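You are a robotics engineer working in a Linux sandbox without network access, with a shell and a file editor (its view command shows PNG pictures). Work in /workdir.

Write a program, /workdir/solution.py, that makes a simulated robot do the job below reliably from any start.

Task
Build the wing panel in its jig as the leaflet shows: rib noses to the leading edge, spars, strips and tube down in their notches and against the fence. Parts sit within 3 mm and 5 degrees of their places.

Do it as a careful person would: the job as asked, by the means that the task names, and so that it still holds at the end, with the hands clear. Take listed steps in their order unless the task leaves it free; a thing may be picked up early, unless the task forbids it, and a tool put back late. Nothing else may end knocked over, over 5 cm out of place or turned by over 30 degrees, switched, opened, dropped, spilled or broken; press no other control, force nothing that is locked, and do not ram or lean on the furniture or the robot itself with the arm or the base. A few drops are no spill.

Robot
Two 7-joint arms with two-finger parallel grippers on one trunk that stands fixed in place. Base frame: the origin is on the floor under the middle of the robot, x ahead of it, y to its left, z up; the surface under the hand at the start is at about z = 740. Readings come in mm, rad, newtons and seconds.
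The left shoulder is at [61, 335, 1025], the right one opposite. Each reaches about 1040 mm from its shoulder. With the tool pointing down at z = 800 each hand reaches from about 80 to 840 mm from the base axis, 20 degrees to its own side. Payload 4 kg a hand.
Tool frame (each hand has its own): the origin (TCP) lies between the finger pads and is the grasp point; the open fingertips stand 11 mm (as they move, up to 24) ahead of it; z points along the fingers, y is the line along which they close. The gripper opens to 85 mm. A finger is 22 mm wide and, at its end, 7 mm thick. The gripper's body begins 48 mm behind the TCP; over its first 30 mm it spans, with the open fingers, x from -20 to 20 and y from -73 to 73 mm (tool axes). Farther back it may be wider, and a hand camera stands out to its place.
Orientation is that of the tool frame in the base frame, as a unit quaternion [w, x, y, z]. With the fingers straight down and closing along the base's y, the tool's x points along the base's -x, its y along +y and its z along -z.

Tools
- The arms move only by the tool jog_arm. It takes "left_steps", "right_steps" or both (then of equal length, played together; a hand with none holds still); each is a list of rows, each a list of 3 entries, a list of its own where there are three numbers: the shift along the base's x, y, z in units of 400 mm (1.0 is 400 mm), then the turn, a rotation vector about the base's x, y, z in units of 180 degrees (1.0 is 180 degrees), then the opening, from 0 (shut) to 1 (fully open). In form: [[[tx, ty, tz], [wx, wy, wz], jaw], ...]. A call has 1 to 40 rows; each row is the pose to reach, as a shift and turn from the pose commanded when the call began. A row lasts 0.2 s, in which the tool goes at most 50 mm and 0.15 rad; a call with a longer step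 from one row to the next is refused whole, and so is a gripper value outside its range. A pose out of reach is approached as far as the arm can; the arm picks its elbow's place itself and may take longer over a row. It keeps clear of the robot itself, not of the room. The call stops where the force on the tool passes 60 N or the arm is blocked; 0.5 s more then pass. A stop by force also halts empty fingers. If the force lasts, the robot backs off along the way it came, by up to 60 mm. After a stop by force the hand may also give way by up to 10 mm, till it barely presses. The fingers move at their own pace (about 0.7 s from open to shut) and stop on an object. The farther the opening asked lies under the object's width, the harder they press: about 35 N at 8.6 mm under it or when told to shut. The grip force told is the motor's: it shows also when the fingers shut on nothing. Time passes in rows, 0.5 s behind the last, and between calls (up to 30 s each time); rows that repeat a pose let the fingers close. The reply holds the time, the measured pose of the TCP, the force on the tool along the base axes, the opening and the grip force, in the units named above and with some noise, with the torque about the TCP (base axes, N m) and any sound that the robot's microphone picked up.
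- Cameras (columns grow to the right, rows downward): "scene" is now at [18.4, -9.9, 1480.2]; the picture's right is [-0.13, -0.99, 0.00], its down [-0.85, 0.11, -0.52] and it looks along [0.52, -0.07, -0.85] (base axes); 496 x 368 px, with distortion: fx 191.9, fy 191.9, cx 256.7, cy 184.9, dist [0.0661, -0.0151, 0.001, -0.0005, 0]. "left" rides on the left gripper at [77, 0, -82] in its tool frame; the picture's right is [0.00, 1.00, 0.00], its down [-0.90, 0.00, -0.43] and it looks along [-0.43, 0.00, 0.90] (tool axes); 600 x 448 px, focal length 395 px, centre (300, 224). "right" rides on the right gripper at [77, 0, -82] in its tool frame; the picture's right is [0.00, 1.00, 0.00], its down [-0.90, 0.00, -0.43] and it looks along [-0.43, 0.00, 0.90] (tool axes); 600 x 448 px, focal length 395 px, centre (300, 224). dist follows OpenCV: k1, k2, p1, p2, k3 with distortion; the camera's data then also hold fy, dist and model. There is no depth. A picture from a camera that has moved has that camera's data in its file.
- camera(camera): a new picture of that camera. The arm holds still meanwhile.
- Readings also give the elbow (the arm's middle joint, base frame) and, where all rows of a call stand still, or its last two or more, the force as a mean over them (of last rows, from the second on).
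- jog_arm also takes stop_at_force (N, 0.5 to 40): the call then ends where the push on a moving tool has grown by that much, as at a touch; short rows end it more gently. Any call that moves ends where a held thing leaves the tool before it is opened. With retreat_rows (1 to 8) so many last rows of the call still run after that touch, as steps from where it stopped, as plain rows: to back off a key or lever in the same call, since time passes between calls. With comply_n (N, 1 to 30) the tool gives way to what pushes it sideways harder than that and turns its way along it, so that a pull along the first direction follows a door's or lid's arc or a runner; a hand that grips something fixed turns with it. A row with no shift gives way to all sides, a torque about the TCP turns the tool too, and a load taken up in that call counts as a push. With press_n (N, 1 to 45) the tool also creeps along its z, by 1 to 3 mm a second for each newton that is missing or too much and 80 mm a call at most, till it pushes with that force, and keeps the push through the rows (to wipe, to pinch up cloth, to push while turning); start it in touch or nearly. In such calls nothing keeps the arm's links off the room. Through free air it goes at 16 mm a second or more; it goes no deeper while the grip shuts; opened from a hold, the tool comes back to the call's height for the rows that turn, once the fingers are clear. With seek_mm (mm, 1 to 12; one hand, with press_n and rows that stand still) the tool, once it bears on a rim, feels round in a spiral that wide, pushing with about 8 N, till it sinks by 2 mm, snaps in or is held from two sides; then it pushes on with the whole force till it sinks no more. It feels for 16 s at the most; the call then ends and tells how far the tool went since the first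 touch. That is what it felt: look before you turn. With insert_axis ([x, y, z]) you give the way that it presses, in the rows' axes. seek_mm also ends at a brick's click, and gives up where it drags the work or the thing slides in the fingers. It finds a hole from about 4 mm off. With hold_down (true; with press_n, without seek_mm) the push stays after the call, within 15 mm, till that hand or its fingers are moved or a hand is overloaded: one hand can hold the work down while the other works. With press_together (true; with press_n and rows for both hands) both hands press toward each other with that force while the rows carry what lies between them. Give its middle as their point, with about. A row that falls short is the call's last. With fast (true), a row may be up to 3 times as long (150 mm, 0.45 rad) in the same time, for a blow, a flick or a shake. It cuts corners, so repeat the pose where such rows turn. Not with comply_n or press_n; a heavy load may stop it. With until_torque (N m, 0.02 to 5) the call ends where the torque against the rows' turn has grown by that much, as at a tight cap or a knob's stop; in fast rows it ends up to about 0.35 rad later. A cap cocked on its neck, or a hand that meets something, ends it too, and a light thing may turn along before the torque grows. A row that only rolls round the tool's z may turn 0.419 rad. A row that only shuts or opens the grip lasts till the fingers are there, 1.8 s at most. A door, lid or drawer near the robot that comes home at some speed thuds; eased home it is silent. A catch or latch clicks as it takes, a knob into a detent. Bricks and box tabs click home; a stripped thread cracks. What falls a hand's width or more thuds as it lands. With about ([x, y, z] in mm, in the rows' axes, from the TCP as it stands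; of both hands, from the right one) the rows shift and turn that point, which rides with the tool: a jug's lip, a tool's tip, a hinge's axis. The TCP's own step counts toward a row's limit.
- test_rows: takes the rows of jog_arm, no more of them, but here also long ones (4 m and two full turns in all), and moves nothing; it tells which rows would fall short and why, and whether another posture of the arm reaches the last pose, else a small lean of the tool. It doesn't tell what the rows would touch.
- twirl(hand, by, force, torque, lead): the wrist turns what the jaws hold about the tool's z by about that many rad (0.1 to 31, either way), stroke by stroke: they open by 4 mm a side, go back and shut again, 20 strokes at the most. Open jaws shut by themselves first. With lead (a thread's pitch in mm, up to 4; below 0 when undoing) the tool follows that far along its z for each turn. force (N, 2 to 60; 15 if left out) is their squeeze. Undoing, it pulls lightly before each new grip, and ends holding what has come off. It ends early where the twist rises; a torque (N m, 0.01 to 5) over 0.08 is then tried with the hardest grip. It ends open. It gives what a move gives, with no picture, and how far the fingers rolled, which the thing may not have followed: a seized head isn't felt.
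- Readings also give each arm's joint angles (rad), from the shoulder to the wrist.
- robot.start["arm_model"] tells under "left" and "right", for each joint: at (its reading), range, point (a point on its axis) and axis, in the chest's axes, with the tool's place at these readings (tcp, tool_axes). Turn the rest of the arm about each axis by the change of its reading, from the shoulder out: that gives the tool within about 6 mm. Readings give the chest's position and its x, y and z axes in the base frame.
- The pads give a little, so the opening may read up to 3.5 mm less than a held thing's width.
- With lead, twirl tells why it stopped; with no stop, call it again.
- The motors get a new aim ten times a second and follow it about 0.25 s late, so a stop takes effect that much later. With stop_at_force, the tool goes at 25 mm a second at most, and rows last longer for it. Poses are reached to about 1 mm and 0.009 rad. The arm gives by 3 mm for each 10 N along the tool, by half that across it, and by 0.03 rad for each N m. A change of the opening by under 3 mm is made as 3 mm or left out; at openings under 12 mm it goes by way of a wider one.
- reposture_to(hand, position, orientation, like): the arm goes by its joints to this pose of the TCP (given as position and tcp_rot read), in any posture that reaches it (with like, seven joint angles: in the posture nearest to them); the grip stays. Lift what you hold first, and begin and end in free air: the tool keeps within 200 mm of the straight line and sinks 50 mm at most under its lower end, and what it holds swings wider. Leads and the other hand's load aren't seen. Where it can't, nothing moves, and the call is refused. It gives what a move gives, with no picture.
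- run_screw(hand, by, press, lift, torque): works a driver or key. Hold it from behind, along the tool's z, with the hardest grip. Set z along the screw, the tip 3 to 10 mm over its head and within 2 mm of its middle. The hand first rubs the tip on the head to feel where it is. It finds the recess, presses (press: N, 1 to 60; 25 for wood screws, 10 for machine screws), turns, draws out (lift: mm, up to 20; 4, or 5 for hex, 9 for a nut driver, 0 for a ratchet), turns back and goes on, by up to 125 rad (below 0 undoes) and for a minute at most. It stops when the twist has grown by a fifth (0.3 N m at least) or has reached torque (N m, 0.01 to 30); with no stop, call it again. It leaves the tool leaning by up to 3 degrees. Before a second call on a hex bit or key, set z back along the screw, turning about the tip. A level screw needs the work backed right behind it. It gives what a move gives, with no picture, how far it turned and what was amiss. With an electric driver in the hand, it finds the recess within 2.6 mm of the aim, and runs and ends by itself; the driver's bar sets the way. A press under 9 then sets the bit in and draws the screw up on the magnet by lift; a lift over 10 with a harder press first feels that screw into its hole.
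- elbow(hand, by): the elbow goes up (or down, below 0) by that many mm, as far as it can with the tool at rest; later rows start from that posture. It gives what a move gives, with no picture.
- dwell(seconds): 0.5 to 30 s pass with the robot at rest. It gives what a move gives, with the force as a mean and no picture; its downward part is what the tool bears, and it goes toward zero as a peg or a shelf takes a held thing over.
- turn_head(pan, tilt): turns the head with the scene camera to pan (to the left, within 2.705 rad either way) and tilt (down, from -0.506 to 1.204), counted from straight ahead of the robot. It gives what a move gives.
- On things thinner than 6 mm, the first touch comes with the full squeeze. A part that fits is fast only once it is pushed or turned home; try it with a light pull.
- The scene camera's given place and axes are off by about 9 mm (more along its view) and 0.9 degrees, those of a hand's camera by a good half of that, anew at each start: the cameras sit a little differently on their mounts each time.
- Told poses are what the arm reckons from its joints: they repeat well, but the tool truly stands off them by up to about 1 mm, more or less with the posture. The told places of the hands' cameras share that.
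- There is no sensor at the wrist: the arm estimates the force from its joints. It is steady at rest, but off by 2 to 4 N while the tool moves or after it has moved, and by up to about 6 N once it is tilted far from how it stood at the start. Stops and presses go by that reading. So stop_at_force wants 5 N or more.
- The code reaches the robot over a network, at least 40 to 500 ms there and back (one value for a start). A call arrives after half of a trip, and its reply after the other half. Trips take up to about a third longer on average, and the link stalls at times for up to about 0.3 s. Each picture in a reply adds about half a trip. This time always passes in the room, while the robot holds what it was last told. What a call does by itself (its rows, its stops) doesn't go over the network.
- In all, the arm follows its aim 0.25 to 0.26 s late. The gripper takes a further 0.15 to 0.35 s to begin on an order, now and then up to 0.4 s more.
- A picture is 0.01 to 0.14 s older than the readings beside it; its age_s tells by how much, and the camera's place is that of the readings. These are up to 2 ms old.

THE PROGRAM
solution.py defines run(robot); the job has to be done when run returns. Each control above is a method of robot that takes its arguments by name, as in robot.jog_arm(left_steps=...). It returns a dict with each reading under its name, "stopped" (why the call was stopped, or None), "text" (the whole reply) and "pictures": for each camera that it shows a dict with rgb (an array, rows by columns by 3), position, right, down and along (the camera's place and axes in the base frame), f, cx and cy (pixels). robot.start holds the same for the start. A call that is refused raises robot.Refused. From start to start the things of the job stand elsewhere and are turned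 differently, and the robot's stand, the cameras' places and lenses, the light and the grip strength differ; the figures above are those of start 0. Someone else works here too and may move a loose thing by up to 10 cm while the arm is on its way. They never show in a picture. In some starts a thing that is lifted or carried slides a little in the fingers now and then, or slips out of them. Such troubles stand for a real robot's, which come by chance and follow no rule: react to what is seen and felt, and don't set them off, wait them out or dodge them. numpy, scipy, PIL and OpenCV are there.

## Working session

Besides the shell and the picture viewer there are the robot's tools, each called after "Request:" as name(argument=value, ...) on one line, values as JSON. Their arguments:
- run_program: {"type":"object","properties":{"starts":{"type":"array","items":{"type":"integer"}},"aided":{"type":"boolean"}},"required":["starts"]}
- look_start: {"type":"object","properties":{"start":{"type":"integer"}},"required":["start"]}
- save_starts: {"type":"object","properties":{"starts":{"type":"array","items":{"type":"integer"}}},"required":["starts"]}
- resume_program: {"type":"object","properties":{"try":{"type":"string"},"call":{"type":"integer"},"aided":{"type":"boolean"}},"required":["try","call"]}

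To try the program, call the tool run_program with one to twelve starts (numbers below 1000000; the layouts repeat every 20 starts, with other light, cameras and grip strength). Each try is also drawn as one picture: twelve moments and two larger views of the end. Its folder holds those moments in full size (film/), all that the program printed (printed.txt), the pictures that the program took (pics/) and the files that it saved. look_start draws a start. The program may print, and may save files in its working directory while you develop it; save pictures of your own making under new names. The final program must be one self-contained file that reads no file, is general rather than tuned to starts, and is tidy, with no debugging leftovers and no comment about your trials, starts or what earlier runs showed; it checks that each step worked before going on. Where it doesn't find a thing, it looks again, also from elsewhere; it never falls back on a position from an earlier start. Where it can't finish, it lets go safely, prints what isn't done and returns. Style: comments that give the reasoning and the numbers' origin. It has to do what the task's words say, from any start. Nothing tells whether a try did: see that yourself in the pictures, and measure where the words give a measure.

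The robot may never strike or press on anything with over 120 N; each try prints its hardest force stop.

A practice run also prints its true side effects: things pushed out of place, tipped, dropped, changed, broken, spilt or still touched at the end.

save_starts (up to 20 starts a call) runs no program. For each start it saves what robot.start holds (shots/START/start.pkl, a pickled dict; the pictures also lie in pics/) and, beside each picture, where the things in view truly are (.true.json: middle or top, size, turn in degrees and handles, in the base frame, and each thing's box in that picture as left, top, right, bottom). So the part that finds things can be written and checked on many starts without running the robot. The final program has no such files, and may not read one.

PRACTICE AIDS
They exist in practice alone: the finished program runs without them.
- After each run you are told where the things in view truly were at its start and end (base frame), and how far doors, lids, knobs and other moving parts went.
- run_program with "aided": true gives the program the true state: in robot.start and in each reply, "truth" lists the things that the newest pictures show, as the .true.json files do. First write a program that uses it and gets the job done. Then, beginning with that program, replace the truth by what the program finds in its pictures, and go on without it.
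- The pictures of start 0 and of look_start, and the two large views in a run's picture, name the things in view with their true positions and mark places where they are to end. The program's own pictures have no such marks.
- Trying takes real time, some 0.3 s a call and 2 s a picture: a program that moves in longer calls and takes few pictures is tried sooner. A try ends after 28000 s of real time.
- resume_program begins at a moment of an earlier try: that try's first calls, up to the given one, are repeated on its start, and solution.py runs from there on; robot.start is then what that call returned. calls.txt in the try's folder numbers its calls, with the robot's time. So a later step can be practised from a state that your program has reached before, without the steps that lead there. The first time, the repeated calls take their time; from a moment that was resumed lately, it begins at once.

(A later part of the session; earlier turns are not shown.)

```bash
cd /workdir && cat src/g_build.py
```

```text
# ---------------------------------------------------------------------------------------------
# The job.
# ---------------------------------------------------------------------------------------------
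ATTEMPTS = 8
FIXTURES = [(Pose(), block(*box)) for box in JIG_BOXES[:3]]


class Load:
    """A part in a hand: the grip, its pose in the tool's frame, and the pose it was taken from."""

    def __init__(self, arm, part, grip, held, origin):
        self.arm, self.part, self.grip, self.held, self.origin = arm, part, grip, held, origin

    @property
    def pose(self):
        return self.arm.pose @ self.held

    @property
    def ready(self):
        return self.grip.final and self.arm.side == self.part.stock.side

    def raise_to(self, height):
        """Up till its lowest corner is that high; slowly while it may be in a slot. From before
        the board it slants toward it, so that nothing is held high over the table's edge."""
        corners = (self.arm.aim @ self.held)(self.part.solid.corners)
        rise = height - corners[:, 2].min()
        inward = np.clip(BOARD_BOX[0][0] - corners[:, 0].max(), 0, 100)
        if rise > 1:
            self.arm.move(self.arm.aim.shifted((0, 0, min(rise, 15))), pace=5)
        if rise > 16:
            self.arm.move(self.arm.aim.shifted((inward, 0, rise - 15)))

    def steady(self, clarity):
        """The pads hold each part on the same line, but the camera sees that line up to 2 mm and
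        0.3 degrees off. One sighting may err as much; the mean of the clear ones does not."""
        at, arm = self.held @ Pose(self.grip.point), self.arm
        x, y, z = at.R[:, self.part.solid.long] * np.sign(at.R[0, self.part.solid.long])
        arm.sightings.append((at.p[1], y))
        arm.weights.append(clarity ** 4 * (abs(y) < np.radians(0.8)))
        offset, skew = np.average(arm.sightings, 0, arm.weights)
        swerve = Rotation.align_vectors([(x, skew, z)], [(x, y, z)])[0].as_matrix()
        self.held = Pose((at.p[0], offset, at.p[2]), swerve @ at.R) @ Pose(-self.grip.point)

    def release(self):
        up, self.arm.load = self.pose.R @ self.grip.up, None
        self.arm.grip(self.grip.width + 5)
        self.arm.move(self.arm.aim.shifted(16 * up), pace=4)


class Builder:
    def __init__(self, robot):
        self.robot = robot
        self.arms = {side: Arm(robot, side) for side in ("left", "right")}
        self.parts, self.placed = leaflet(), []
        # Each arm's errors change a little with its posture: the jig as last seen from close by.
        self.local = {side: Pose() for side in self.arms}
        self.skews = []     # side views so far: the camera's told pose, and how far that was off
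        self.before = {}    # each arm's survey of the table as it was at the start
        self.rack = Pose(RACK.middle)       # the last rib that was found standing in the rack
        self.tried = []     # for the present step: which hand has missed which point,
        self.failed = []    # the finds that could not be picked up,
        self.shoves = 0     # and how often one has been pushed to where there is more room

    def other(self, arm):
        return self.arms["left" if arm.side == "right" else "right"]

    def park(self, arm):
        if np.linalg.norm(arm.aim.p - arm.home.p) > 20:
            arm.swing(arm.home)

    # -- Getting ready --------------------------------------------------------------------------

    def find_jig(self):
        """The jig's rough pose in the base frame, from the head's camera."""
        for pan in (None, 0.0, 0.4, -0.4):
            if pan is not None:
                self.robot.turn_head(pan=pan, tilt=0.95)
            picture = self.robot.camera(camera="scene")["pictures"]["scene"]
            jig, score = spot_jig(View(picture), (550, 0, TABLE_GUESS + BOARD), (350, 550))
            if score > 0.6:
                return jig
        raise Trouble("the jig is not to be seen")

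    def calibrate(self, arm):
        """Finds the camera's true mount and the jig's true pose, from all round."""
        # Heading, and how far the camera stands along it and above the plan.
        stands = (180, 50, 255), (-90, -125, 190), (180, -105, 195), (90, 80, 235)
        views = []
        for attempt in range(3):
            for yaw, ahead, up in stands:
                yaw *= arm.sign
                target = np.array([-10.0, (60 - 50 * attempt) * arm.sign, 0])
                views.append(arm.look_at(target, turn("z", yaw) @ (ahead, 0, up), yaw))
            try:
                arm.mount, jig, misfit = calibrate(views)
            except Trouble:
                continue
            # A large misfit calls for more pictures. If it stays, it is the arm's own error; lines
            # that were mistaken for their neighbours would give 5 and more.
            if misfit < 1.5 + attempt:
                arm.jig, arm.slack = arm.jig @ jig, max(1.0, misfit)
                return
        raise Trouble(f"the {arm.side} camera's pictures of the jig do not agree")

    def survey(self, arm):
        """Three pictures of the arm's half of the table, always from the same places."""
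        return [arm.look_at(np.array([-50.0, 150 * arm.sign, 0]), np.array([x, y * arm.sign, z]))
                for x, y, z in ((-250, 0, 420), (-30, 170, 450), (-50, -130, 440))]

    def prepare(self):
        for arm in self.arms.values():
            arm.swing(arm.home)
        jig = self.find_jig()
        for arm in self.arms.values():
            arm.jig = jig
            self.calibrate(arm)
            self.before[arm.side] = self.survey(arm)
            self.park(arm)

    # -- Finding a part -------------------------------------------------------------------------

    def look_across(self, arm, part, pose, offset):
        """A picture with the part lying from left to right in it, from the offset (ahead, to the
        left and up, as the camera faces)."""
        yaw = min((part.heading(pose) + way for way in (90, -90)),
                  key=lambda yaw: abs(arm.twist(Pose(pose.p, hand_axes(yaw)))[0]))
        return arm.look_at(pose(part.solid.spine.p), turn("z", yaw) @ offset, yaw,
                           pose(part.solid.corners))

    def examine(self, arm, part, rough):
        """The exact pose, from a close look, and how clearly it shows (0 to 2)."""
        view = self.look_across(arm, part, rough, (-110, 0, 235))
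        fits = []
        for twin in part.twins:
            # A rib that was jolted stays leaning in its slot.
            for lean in (0, -12, 12) if part.rib else (0,):
                pose = rough @ twin @ Pose(R=turn("x", lean))
                doubt = part.doubt(along=0 if part.stick else 16, across=7, yaw=3.5)
                pose, clear = fit_solid([view], part.solid, pose, doubt)
                if part.stick:
                    pose, clear = fit_solid([view], part.solid, find_ends(view, part.solid, pose),
                                            part.doubt(along=3, across=2, yaw=0.5))
                # Without its ends, the tube could be a stretch of any stick.
                endless = part.kind == "tube" and clear[1] < 0.5
                fits.append((pose, clear.sum() - 0.15 * (pose.R[2, 2] < 0.99) - endless))
        pose, score = max(fits, key=lambda fit: fit[1])
        suits = colour_share(view, part.kind, pose) > 0.2 and not wrong_wood(view, part.kind, pose)
        return pose, score * suits

    def locate(self, arm, part):
        """Yields (certainty, pose) for parts of that kind in the stock. It looks from one place
        after another, at last for parts in any turn. A true part shows at 1 or more and other
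        things at 0.8 at the most; poor light lowers both."""
        stock = part.stock
        count = sum(other.kind == part.kind and other not in self.placed for other in self.parts)
        self.park(self.other(arm))
        for n, shift in enumerate([(0, 0), (0, 130), (0, -130), (-110, 0), (110, 0)]):
            view = arm.look_at(stock.middle + (*shift, 0), np.array([-90.0, 0, 480]))
            angles = stock.angles if n < 3 else np.arange(0, 180 * (1 + (part.kind == "tip")), 1.5)
            # The dark gaps in the rack may outscore the plywood ribs, so there are spare finds.
            found = spot(view, part.kind, stock.middle, stock.half, angles, 6)
            # Of those that show well, the one nearest to the jig need not pass over the others.
            well = sum(score > 0.75 * found[0][0] for score, _ in found[:count])
            found[:well] = sorted(found[:well], key=lambda find: abs(find[1].p[1]))
            for score, rough in found:
                if score > 0.2:
                    pose, score = self.examine(arm, part, rough)
                    if score > 0.7:
                        yield score + 0.08, pose

    def look_round(self, arm, part, pose):
        """Pictures of the part from four sides, by the other hand if it lies well on that side."""
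        if arm.jig(pose.p)[1] * arm.sign < -100:
            arm = self.other(arm)
        self.park(self.other(arm))
        distance = 290 if part.stick else 240
        return [self.look_across(arm, part, pose, distance * np.array(way)) for way in
                ((-0.5, 0, 0.87), (-0.1, 0.4, 0.91), (0.35, 0, 0.94), (-0.1, -0.4, 0.91))]

    def inspect(self, arm, part, rough, known, points):
        """Looks closely at what may be a fallen part. Yields (certainty, pose) if it is one."""
        solid, views = part.solid, self.look_round(arm, part, rough)
        score, pose = refine_stray([Clues(view, part.kind, known) for view in views], solid, rough)
        if score < 0.33 or not distinct([(score, pose)], solid, points):
            return
        starts = [pose]
        if not part.rib:
            # Its outline says little about its roll, but it nearly always lies on a face. For a
            # part as broad as the tip, a wrong roll is also a centimetre in place.
            spine = pose @ solid.spine
            yaw, pitch, _ = Rotation.from_matrix(spine.R).as_euler("ZYX", degrees=True)
            flat = Pose(spine.p, turn("ZY", (yaw, pitch))) @ solid.spine.inv
            starts += [flat @ variant for variant in part.variants[:8 if part.keyed else 1]]
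        doubt = part.doubt(*((16, 8, 12) if part.kind == "tip" else (4, 3, 4)), 8, 1, 1)
        fits = [fit_solid(views, solid, start, doubt, solid.spine.p, known) for start in starts]
        # An edge of the rack or the board looks like a part's side, but has no ends or notches.
        pose, clear = max(fits, key=lambda fit: fit[1].prod() - 0.03 * (fit is fits[0]))
        yield 2 * np.sqrt(clear.prod()), pose

    def hunt(self, arm, part, near):
        """Yields (certainty, pose) for parts of that kind that may lie anyhow: it looks for what is
        new on the arm's half of the table. The part was last at the pose near."""
        known = self.obstacles()
        points = np.concatenate([at(thing.points) for at, thing in known])
        self.park(self.other(arm))
        survey = [Clues(view, part.kind, known, before)
                  for view, before in zip(self.survey(arm), self.before[arm.side])]
        # What has fallen lies near where it fell.
        found = sorted(((score - 0.0005 * np.linalg.norm(pose.p - near.p), pose)
                        for score, pose in find_strays(survey, part.solid, points) if score > 0.25),
                       key=lambda find: -find[0])
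        for _, pose in found[:3]:
            with suppress(Trouble):
                yield from self.inspect(arm, part, pose, known, points)

    def find(self, part, near):
        """The part's pose: the first find whose certainty is over 1, or else the best. near is
        where it was last, if it has been touched or has fallen. A find that could not be picked up
        before comes after the others."""
        arm = self.arms[part.stock.side]
        searches = [self.locate(arm, part), self.hunt(arm, part, near or part.place),
                    self.hunt(self.other(arm), part, near or part.place)]
        if near and not part.in_stock(near):
            searches.insert(1, searches.pop(0))
        finds = []
        for certainty, pose in chain(*searches):
            certainty *= 0.7 ** sum(part.solid.meets(pose, old) for old in self.failed)
            if certainty > 1:
                return pose
            finds.append((certainty, pose))
        if not finds:
            raise Trouble("it is not to be found")
        return max(finds, key=lambda find: find[0])[1]

    # -- Taking it ------------------------------------------------------------------------------

    def free(self, tool, opening):
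        """Whether the hand at this pose is clear of the table, the jig and what is built."""
        points, (low, high) = tool(hand_points(opening)), BOARD_BOX
        if points[:, 2].min() < -BOARD or inside(points, JIG_BOXES + [((*low, -20), (*high, 0))]):
            return False
        return not any(inside(tool.inv(done.place(done.solid.points)), hand_boxes(opening))
                       for done in self.placed)

    def fits_place(self, part, grip):
        """Whether the part's own arm can put it in with this grip."""
        arm = self.arms[part.stock.side]
        return grip.final and arm.works_at(part.place @ grip.tool)

    def choose_grip(self, part, pose):
        """The arm, the part's pose (one that is alike from several sides may count any way round)
        and the grip: as upright as reach and neighbours allow, and where it has not failed."""
        options = []
        for turned in (pose @ same for same in part.symmetries):
            for side in (0, 90, -90, 180):
                _, across, up = ((turned @ part.solid.spine).R @ turn("x", side))[2]
                if up < 0.55:
                    continue
                # The hand follows a roll by up to 25 degrees; the pads square up the rest.
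                roll = np.degrees(np.arctan2(across, up))
                roll = -(roll - np.clip(roll, -25, 25))
                for n, spot_ in enumerate([*part.spots, *part.holds] if side == 0 else part.holds):
                    grip = Grip(part, spot_, side)
                    # Where it is narrow, there is the most room beside it.
                    cost = 12 * n + 2 * abs(roll) + 8 * grip.width + 100 * (not grip.final)
                    cost += 60 * sum(np.linalg.norm(turned(grip.point) - old) < 12
                                     for _, old in self.tried)
                    # A leaning finger stands on its corner, and its pad misses a flat rib's edge.
                    options += [(cost + abs(lean) * (15 if grip.flat else 1) + hand / 9, turned,
                                 (spot_, side, hand, lean, roll))
                                for hand in (0, 180) for lean in range(-44, 45, 2)]
        own = self.arms[part.stock.side]
        # The other hand has to pass it on, but a part on its side has to be passed on anyway.
        options = [(cost + (0 if arm is own else 150 if how[1] == 0 else -30)
< truncated lines 277-431 >
...nd part.distance(seen, load.pose) < 10
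            taken = self.clasp(taker, part, seen if plain else load.pose, grip)
            if taken is None:
                raise Trouble("the hands are in each other's way")
        except Trouble:
            taker.grip(grip.opening)
            taker.go(pose @ grip.over, pose @ grip.away, pace=10)
            self.park(taker)
            raise
        taken.origin = load.origin
        load.release()
        giver.move(taken.pose @ load.grip.over, taken.pose @ load.grip.away, pace=15)
        self.park(giver)
        if taken.ready:
            taker.swing(level(-40, part.place.p[1], FLYING + 30) @ taken.held.inv)
        return taken

    def put_back(self, load):
        """Sets the part down where it came from. If this hand cannot, it lays it on the table
        before the board, with the fingers about upright."""
        arm, solid, pose = load.arm, load.part.solid, load.origin
        self.park(self.other(arm))
        if (pose @ load.held.inv).R[2, 2] > -0.7 or not arm.reaches(pose @ load.held.inv):
            yaw, lean, roll = hand_angles(arm.aim.R)
            pose = Pose(R=hand_axes(yaw, *np.clip((lean, roll), -15, 15))) @ load.held
            (x, y, _), lowest = pose(solid.spine.p), pose(solid.corners)[:, 2].min()
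            pose = pose.shifted((-180 - x, 100 * arm.sign - y, -BOARD - lowest))
        goal = pose @ load.held.inv
        load.raise_to(CARRY)
        # From a hand-over, a straight way might lead the wrist into its stops.
        if arm.aim.R[2, 2] > -0.6:
            arm.swing(goal.shifted((0, 0, 2 * FLYING)))
        arm.move(goal.shifted((0, 0, CARRY + BOARD)), pace=30)
        arm.settle(goal.shifted((0, 0, 30)))
        arm.go(goal.shifted((0, 0, -1)), pace=3, stop=8)

    def let_go(self):
        """Frees the hands after some trouble. Returns where a part left them, if one did."""
        left_at = None
        for arm in self.arms.values():
            if arm.load:
                with suppress(Trouble):
                    arm.mind_load()
                    self.put_back(arm.load)
                left_at, arm.load = arm.load.pose, None
            if arm.jaw == 0:
                arm.grip(arm.width + 5)
            if arm.aim.p[2] < FLYING:
                arm.go(arm.aim.shifted((0, 0, FLYING - arm.aim.p[2])), pace=10)
        return left_at

    # -- Putting it in --------------------------------------------------------------------------

    def obstacles(self):
        return FIXTURES + [(part.place, part.solid) for part in self.placed]

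    def fingers(self, arm):
        return [(arm.pose, block(*box)) for box in finger_boxes(arm.width)]

    def side_view(self, arm, part, pose):
        """A picture of the part at that pose over the jig, from aslant on the arm's side."""
        # A hand that points far along its forearm cannot turn freely, so aim short of the part.
        short, offset, yaw = (((-70, -40), (-160, -110, 270), 0) if part.stick else
                              ((0, 100 * arm.sign), (-40, 100 * arm.sign, 230), 180))
        view = arm.look_at(pose((*short, 8)), np.array(offset, float), yaw,
                           pose(part.solid.corners))
        # In such postures the camera points up to half a degree off. The printed lines tell how,
        # until the ribs and edges hide them; by then each kind of view has been taken.
        told = view.camera
        earlier = [(np.linalg.norm(told.gap(old) * np.repeat((1, 5), 3)), skew)
                   for old_arm, old, skew in self.skews if old_arm is arm]
        view.camera = told.nudged(min(earlier, key=lambda e: e[0], default=(0, np.zeros(6)))[1])
        if len(self.placed) < 10:
            covers = [(at, solid.box) for at, solid in self.obstacles() + [(pose, part.solid)]]
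            jig, share = fit_jig(view, Pose(), covers, (7, 4, 2), (3.0, 0.5))
            if share > 0.7:
                view.camera = jig.inv @ view.camera
                self.skews.append((arm, told, told.gap(view.camera)))
        return view

    def feel_fence(self, load):
        """Touches the fence with the stick's end, behind the ribs, to learn where that end is."""
        arm, part = load.arm, load.part

        def at(y, z):
            return self.local[arm.side] @ level(-90, part.place.p[1] + y, z) @ load.held.inv

        arm.move(Pose((at(-9, CARRY).p[0], *arm.aim.p[1:]), arm.aim.R), at(-9, CARRY), pace=30)
        arm.settle(at(-9, HOVER))
        arm.move(at(-9, 28), pace=5, stop=8)
        # The force that the arm reckons may jump by as much as a touch when it sets off, so it
        # pushes again until it gets no farther.
        errors = [np.inf]
        while len(errors) < 3 or errors[-2] - errors[-1] > 1:
            if not arm.go(at(11, 28), pace=0.6, stop=5):
                raise Trouble("its end did not meet the fence")
            errors.append(-(part.place.inv @ self.local[arm.side].inv @ load.pose).p[1])
        error = (errors[-2] + errors[-1]) / 2
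        load.held = load.held @ Pose((0, error, 0))
        arm.move(at(-3, 28), at(-3, HOVER), pace=12)
        # A finger has 7.5 mm to spare on either side between two ribs.
        if abs(error) > 6:
            raise Trouble("it is held too near a rib's station")

    def measure(self, load):
        """With the part hovering over its place, finds how it sits in the fingers and where the
        jig is. The hand's own camera looks along the part and cannot tell whether it has slid
        down or tipped, so the other hand looks from the side."""
        arm, part = load.arm, load.part
        local = self.local[arm.side]
        # It must not be seen against its own colour: the bare table beyond the jig for pale wood,
        # the shade behind the leading edge for a strip, or its printed line for a plywood rib.
        hover = level(min(part.place.p[0], -38 if part.kind == "strip" else 27),
                      part.place.p[1] - 20 * (part.kind == "ply"), HOVER)
        arm.settle(local @ hover @ load.held.inv, 0.15)
        side = self.side_view(self.other(arm), part, hover)
        own = arm.look()
        covers = [(at, solid.box) for at, solid in self.obstacles() + [(load.pose, part.solid)]]
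        jig, share = fit_jig(own, local, covers)
        # An arm is usually off by under 1 mm and 0.3 degrees; more means too few lines in view.
        if share > 0.75 and np.all(np.abs(Pose().gap(jig)) < arm.slack * np.repeat((1.0, 0.3), 3)):
            under = hover.p * (1, 1, 0)
            x, y, z = jig(under)
            # Along a stick, the fence has been felt already.
            y = local(under)[1] if part.stick else y
            local = self.local[arm.side] = level(x, y, z, jig.yaw) @ Pose(-under)
        side.camera = local @ side.camera
        point, others = load.grip.point, self.obstacles() + self.fingers(arm)
        doubt = part.doubt(along=0 if part.stick else 4, up=9, pitch=5)
        pose, clear = fit_solid([side], part.solid, load.pose, doubt, point, others)
        if wrong_wood(side, part.kind, pose):
            self.failed.append(load.origin)
            raise Trouble("the rib that it holds is of the other wood")
        pose = pose if clear[0] > 0.35 else load.pose
        doubt = part.doubt(along=0 if part.stick else 3, across=2.5, yaw=1)
        pose, clear = fit_solid([own], part.solid, pose, doubt, point)
        if part.kind == "tip":
            # It tapers, so it swings in the pads, and from the side that looks like a droop.
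            doubt = part.doubt(along=2, across=1, up=3, pitch=2, yaw=1)
            pose, _ = fit_solid([side, own], part.solid, pose, doubt, point, others)
        load.held = arm.pose.inv @ pose
        if part.kind != "tip":
            load.steady(clear[0])

    def lower(self, load):
        """Lowers the part into its place. Returns how far above its goal it stopped."""
        arm, part = load.arm, load.part
        local = self.local[arm.side]
        x, y, seat = part.place.p

        def at(z, aside=0.0):
            # A stick passes the fence's top 2 mm off and closes up to it on the way down. The
            # fence was felt about half a millimetre early, as the hand gives way after a touch.
            back = 2.2 * (z - seat) / (44 - seat) - 0.4 if part.stick else 0.0
            return local @ level(x + aside, y - back, z) @ load.held.inv

        tips = load.held.inv([(-11, 0, FINGERTIP), (11, 0, FINGERTIP)])[:, 2].min()
        goal = max(seat, part.floor - tips)
        aside = detour = 0.0
        if part.kind in ("leading", "trailing"):
            # An edge that grazed a rib's end would tip the rib out. So it comes down outboard, onto
            # the horns of its saddles, and closes in from there.
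            aside, detour = 3.0 * np.sign(x), seat + 1
        elif part.rib and any(done.kind == "leading" for done in self.placed):
            # A rib that goes back in between the edges first passes the top of the taller one.
            aside, detour = -1.5, seat + 11.5
        arm.settle(at(44, aside), 0.25 if part.rib else 0.12)
        if aside:
            touched = arm.go(at(detour, aside), pace=2.5, stop=6)
            height = (local.inv @ load.pose).p[2]
            if height > seat + 13:
                return height - goal
            arm.move(at(height + (1.5 if touched else 0), 0.2))
        # Go on till it is felt to sit, even if that is deeper than the pictures said.
        arm.go(at(max(seat - 10, part.floor - tips)), pace=2.5, stop=8)
        return (local.inv @ load.pose).p[2] - goal

    def insert(self, load):
        part = load.part
        for _ in range(3):
            if part.stick:
                self.feel_fence(load)
            else:
                load.arm.move(level(*part.place.p[:2], part.carry) @ load.held.inv, pace=30)
            self.measure(load)
            # A part that misses its slots stands on their rims, 7 mm or more too high. The tip is
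            # let go when it is only 3 mm down its pegs.
            if self.lower(load) < (2.2 if part.kind == "tip" else 4):
                return load.release()
            load.raise_to(part.carry)
        raise Trouble("it does not go into its place")

    def seated(self, part):
        """Whether a look from the side shows the part down in its place."""
        arm = self.arms["right"]
        self.park(self.other(arm))
        view = self.side_view(arm, part, part.place)
        # Edges of the jig run near by, so a pose farther off has to show clearly better.
        close, wide = (fit_solid([view], part.solid, part.place, part.doubt(3, up=up, pitch=pitch),
                                 others=self.obstacles()) for up, pitch in ((2.5, 0.5), (9, 3)))
        pose, clear = wide if wide[1][0] > close[1][0] + 0.1 else close
        # A rib shows by its notches. This view sets sticks up to 2 mm short of the fence.
        return (clear[int(part.rib)] > 0.4 and -3.5 < pose.p[2] - part.place.p[2] < 2.3
                and part.miss(pose) < 3.5)

    def misplacement(self, part):
        """How far from its place the part lies, by a look from all round; infinite if it does not
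        show there. One view alone takes a millimetre sideways for two in height."""
        with suppress(Trouble):
            views = self.look_round(self.arms[part.stock.side], part, part.place)
            pose, clear = fit_solid(views, part.solid, part.place, part.doubt(3, 2, 3, 4, 0.5, 0.3),
                                    part.solid.spine.p, self.obstacles())
            if clear[0] > 0.42 and clear[1] > 0.33:
                return part.miss(pose)
        return np.inf

    # -- The whole job --------------------------------------------------------------------------

    def install(self, part, near=None, leeway=2.3):
        """Brings the part to within leeway of its place. Returns how often it was picked up."""
        self.tried, self.failed, self.shoves = [], [], 0
        picks = 0
        for _ in range(ATTEMPTS):
            try:
                # The look from the side may have been a poor one, or it has fallen into its place.
                over_place = near and np.linalg.norm((near.p - part.place.p)[:2]) < 30
                if over_place and self.misplacement(part) < leeway:
                    return picks
                untouched, near = near is None, self.find(part, near)
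                if untouched and part.rib and part.in_stock(near):
                    self.rack = near
                if part.miss(near) < leeway:
                    return picks
                # These looks are up to 1.5 mm off, so a part that stays near the limit will do.
                leeway += 0.4 * (part.miss(near) < 4)
                self.failed.append(near)
                load = self.pick(part, near)
                self.failed.pop()
                picks += 1
                load.raise_to(part.carry)
                while not load.ready:
                    load = self.hand_over(load)
                self.insert(load)
                if self.seated(part):
                    return picks
                near = part.place
            except (Trouble, self.robot.Refused) as trouble:
                print(f"{part.name}: {trouble}")
                near = self.let_go() or near
        raise Trouble(f"the {part.name} could not be put in")

    def recheck(self, rounds=3):
        """The ribs and what lies on them weigh next to nothing, so work beside them may have
        unseated one. It is put back if nothing lies on it, and that may in turn jolt another."""
        on_top = [part for part in self.placed if part.place.p[2] > BED]
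        bare = [rib for rib in self.placed if rib.rib and all(
            abs(rib.place.p[1] - part.place.p[1]) > part.solid.half for part in on_top)]
        picks = 0
        for part in bare + on_top:
            self.placed.remove(part)
            if not self.seated(part):
                # A stick that has left its notches is 6 mm off or more.
                picks += self.install(part, part.place, 2.3 if part.rib else 4.0)
            self.placed.append(part)
        if picks and rounds > 1:
            self.recheck(rounds - 1)

    def build(self):
        self.prepare()
        for part in self.parts:
            picks = self.install(part)
            self.placed.append(part)
            # The edges close in on the ribs; after them, only a fall or a second try is a risk.
            if part.kind == "trailing" or picks > 1 and len(self.placed) > 12:
                self.recheck()


def run(robot):
    builder = Builder(robot)
    try:
        builder.build()
    except (Trouble, robot.Refused) as trouble:
        missing = [part.name for part in builder.parts if part not in builder.placed]
        print(f"Stopped: {trouble}. Not done: {', '.join(missing)}.")
    for arm in builder.arms.values():
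        with suppress(Trouble, robot.Refused):
            builder.park(arm)
```

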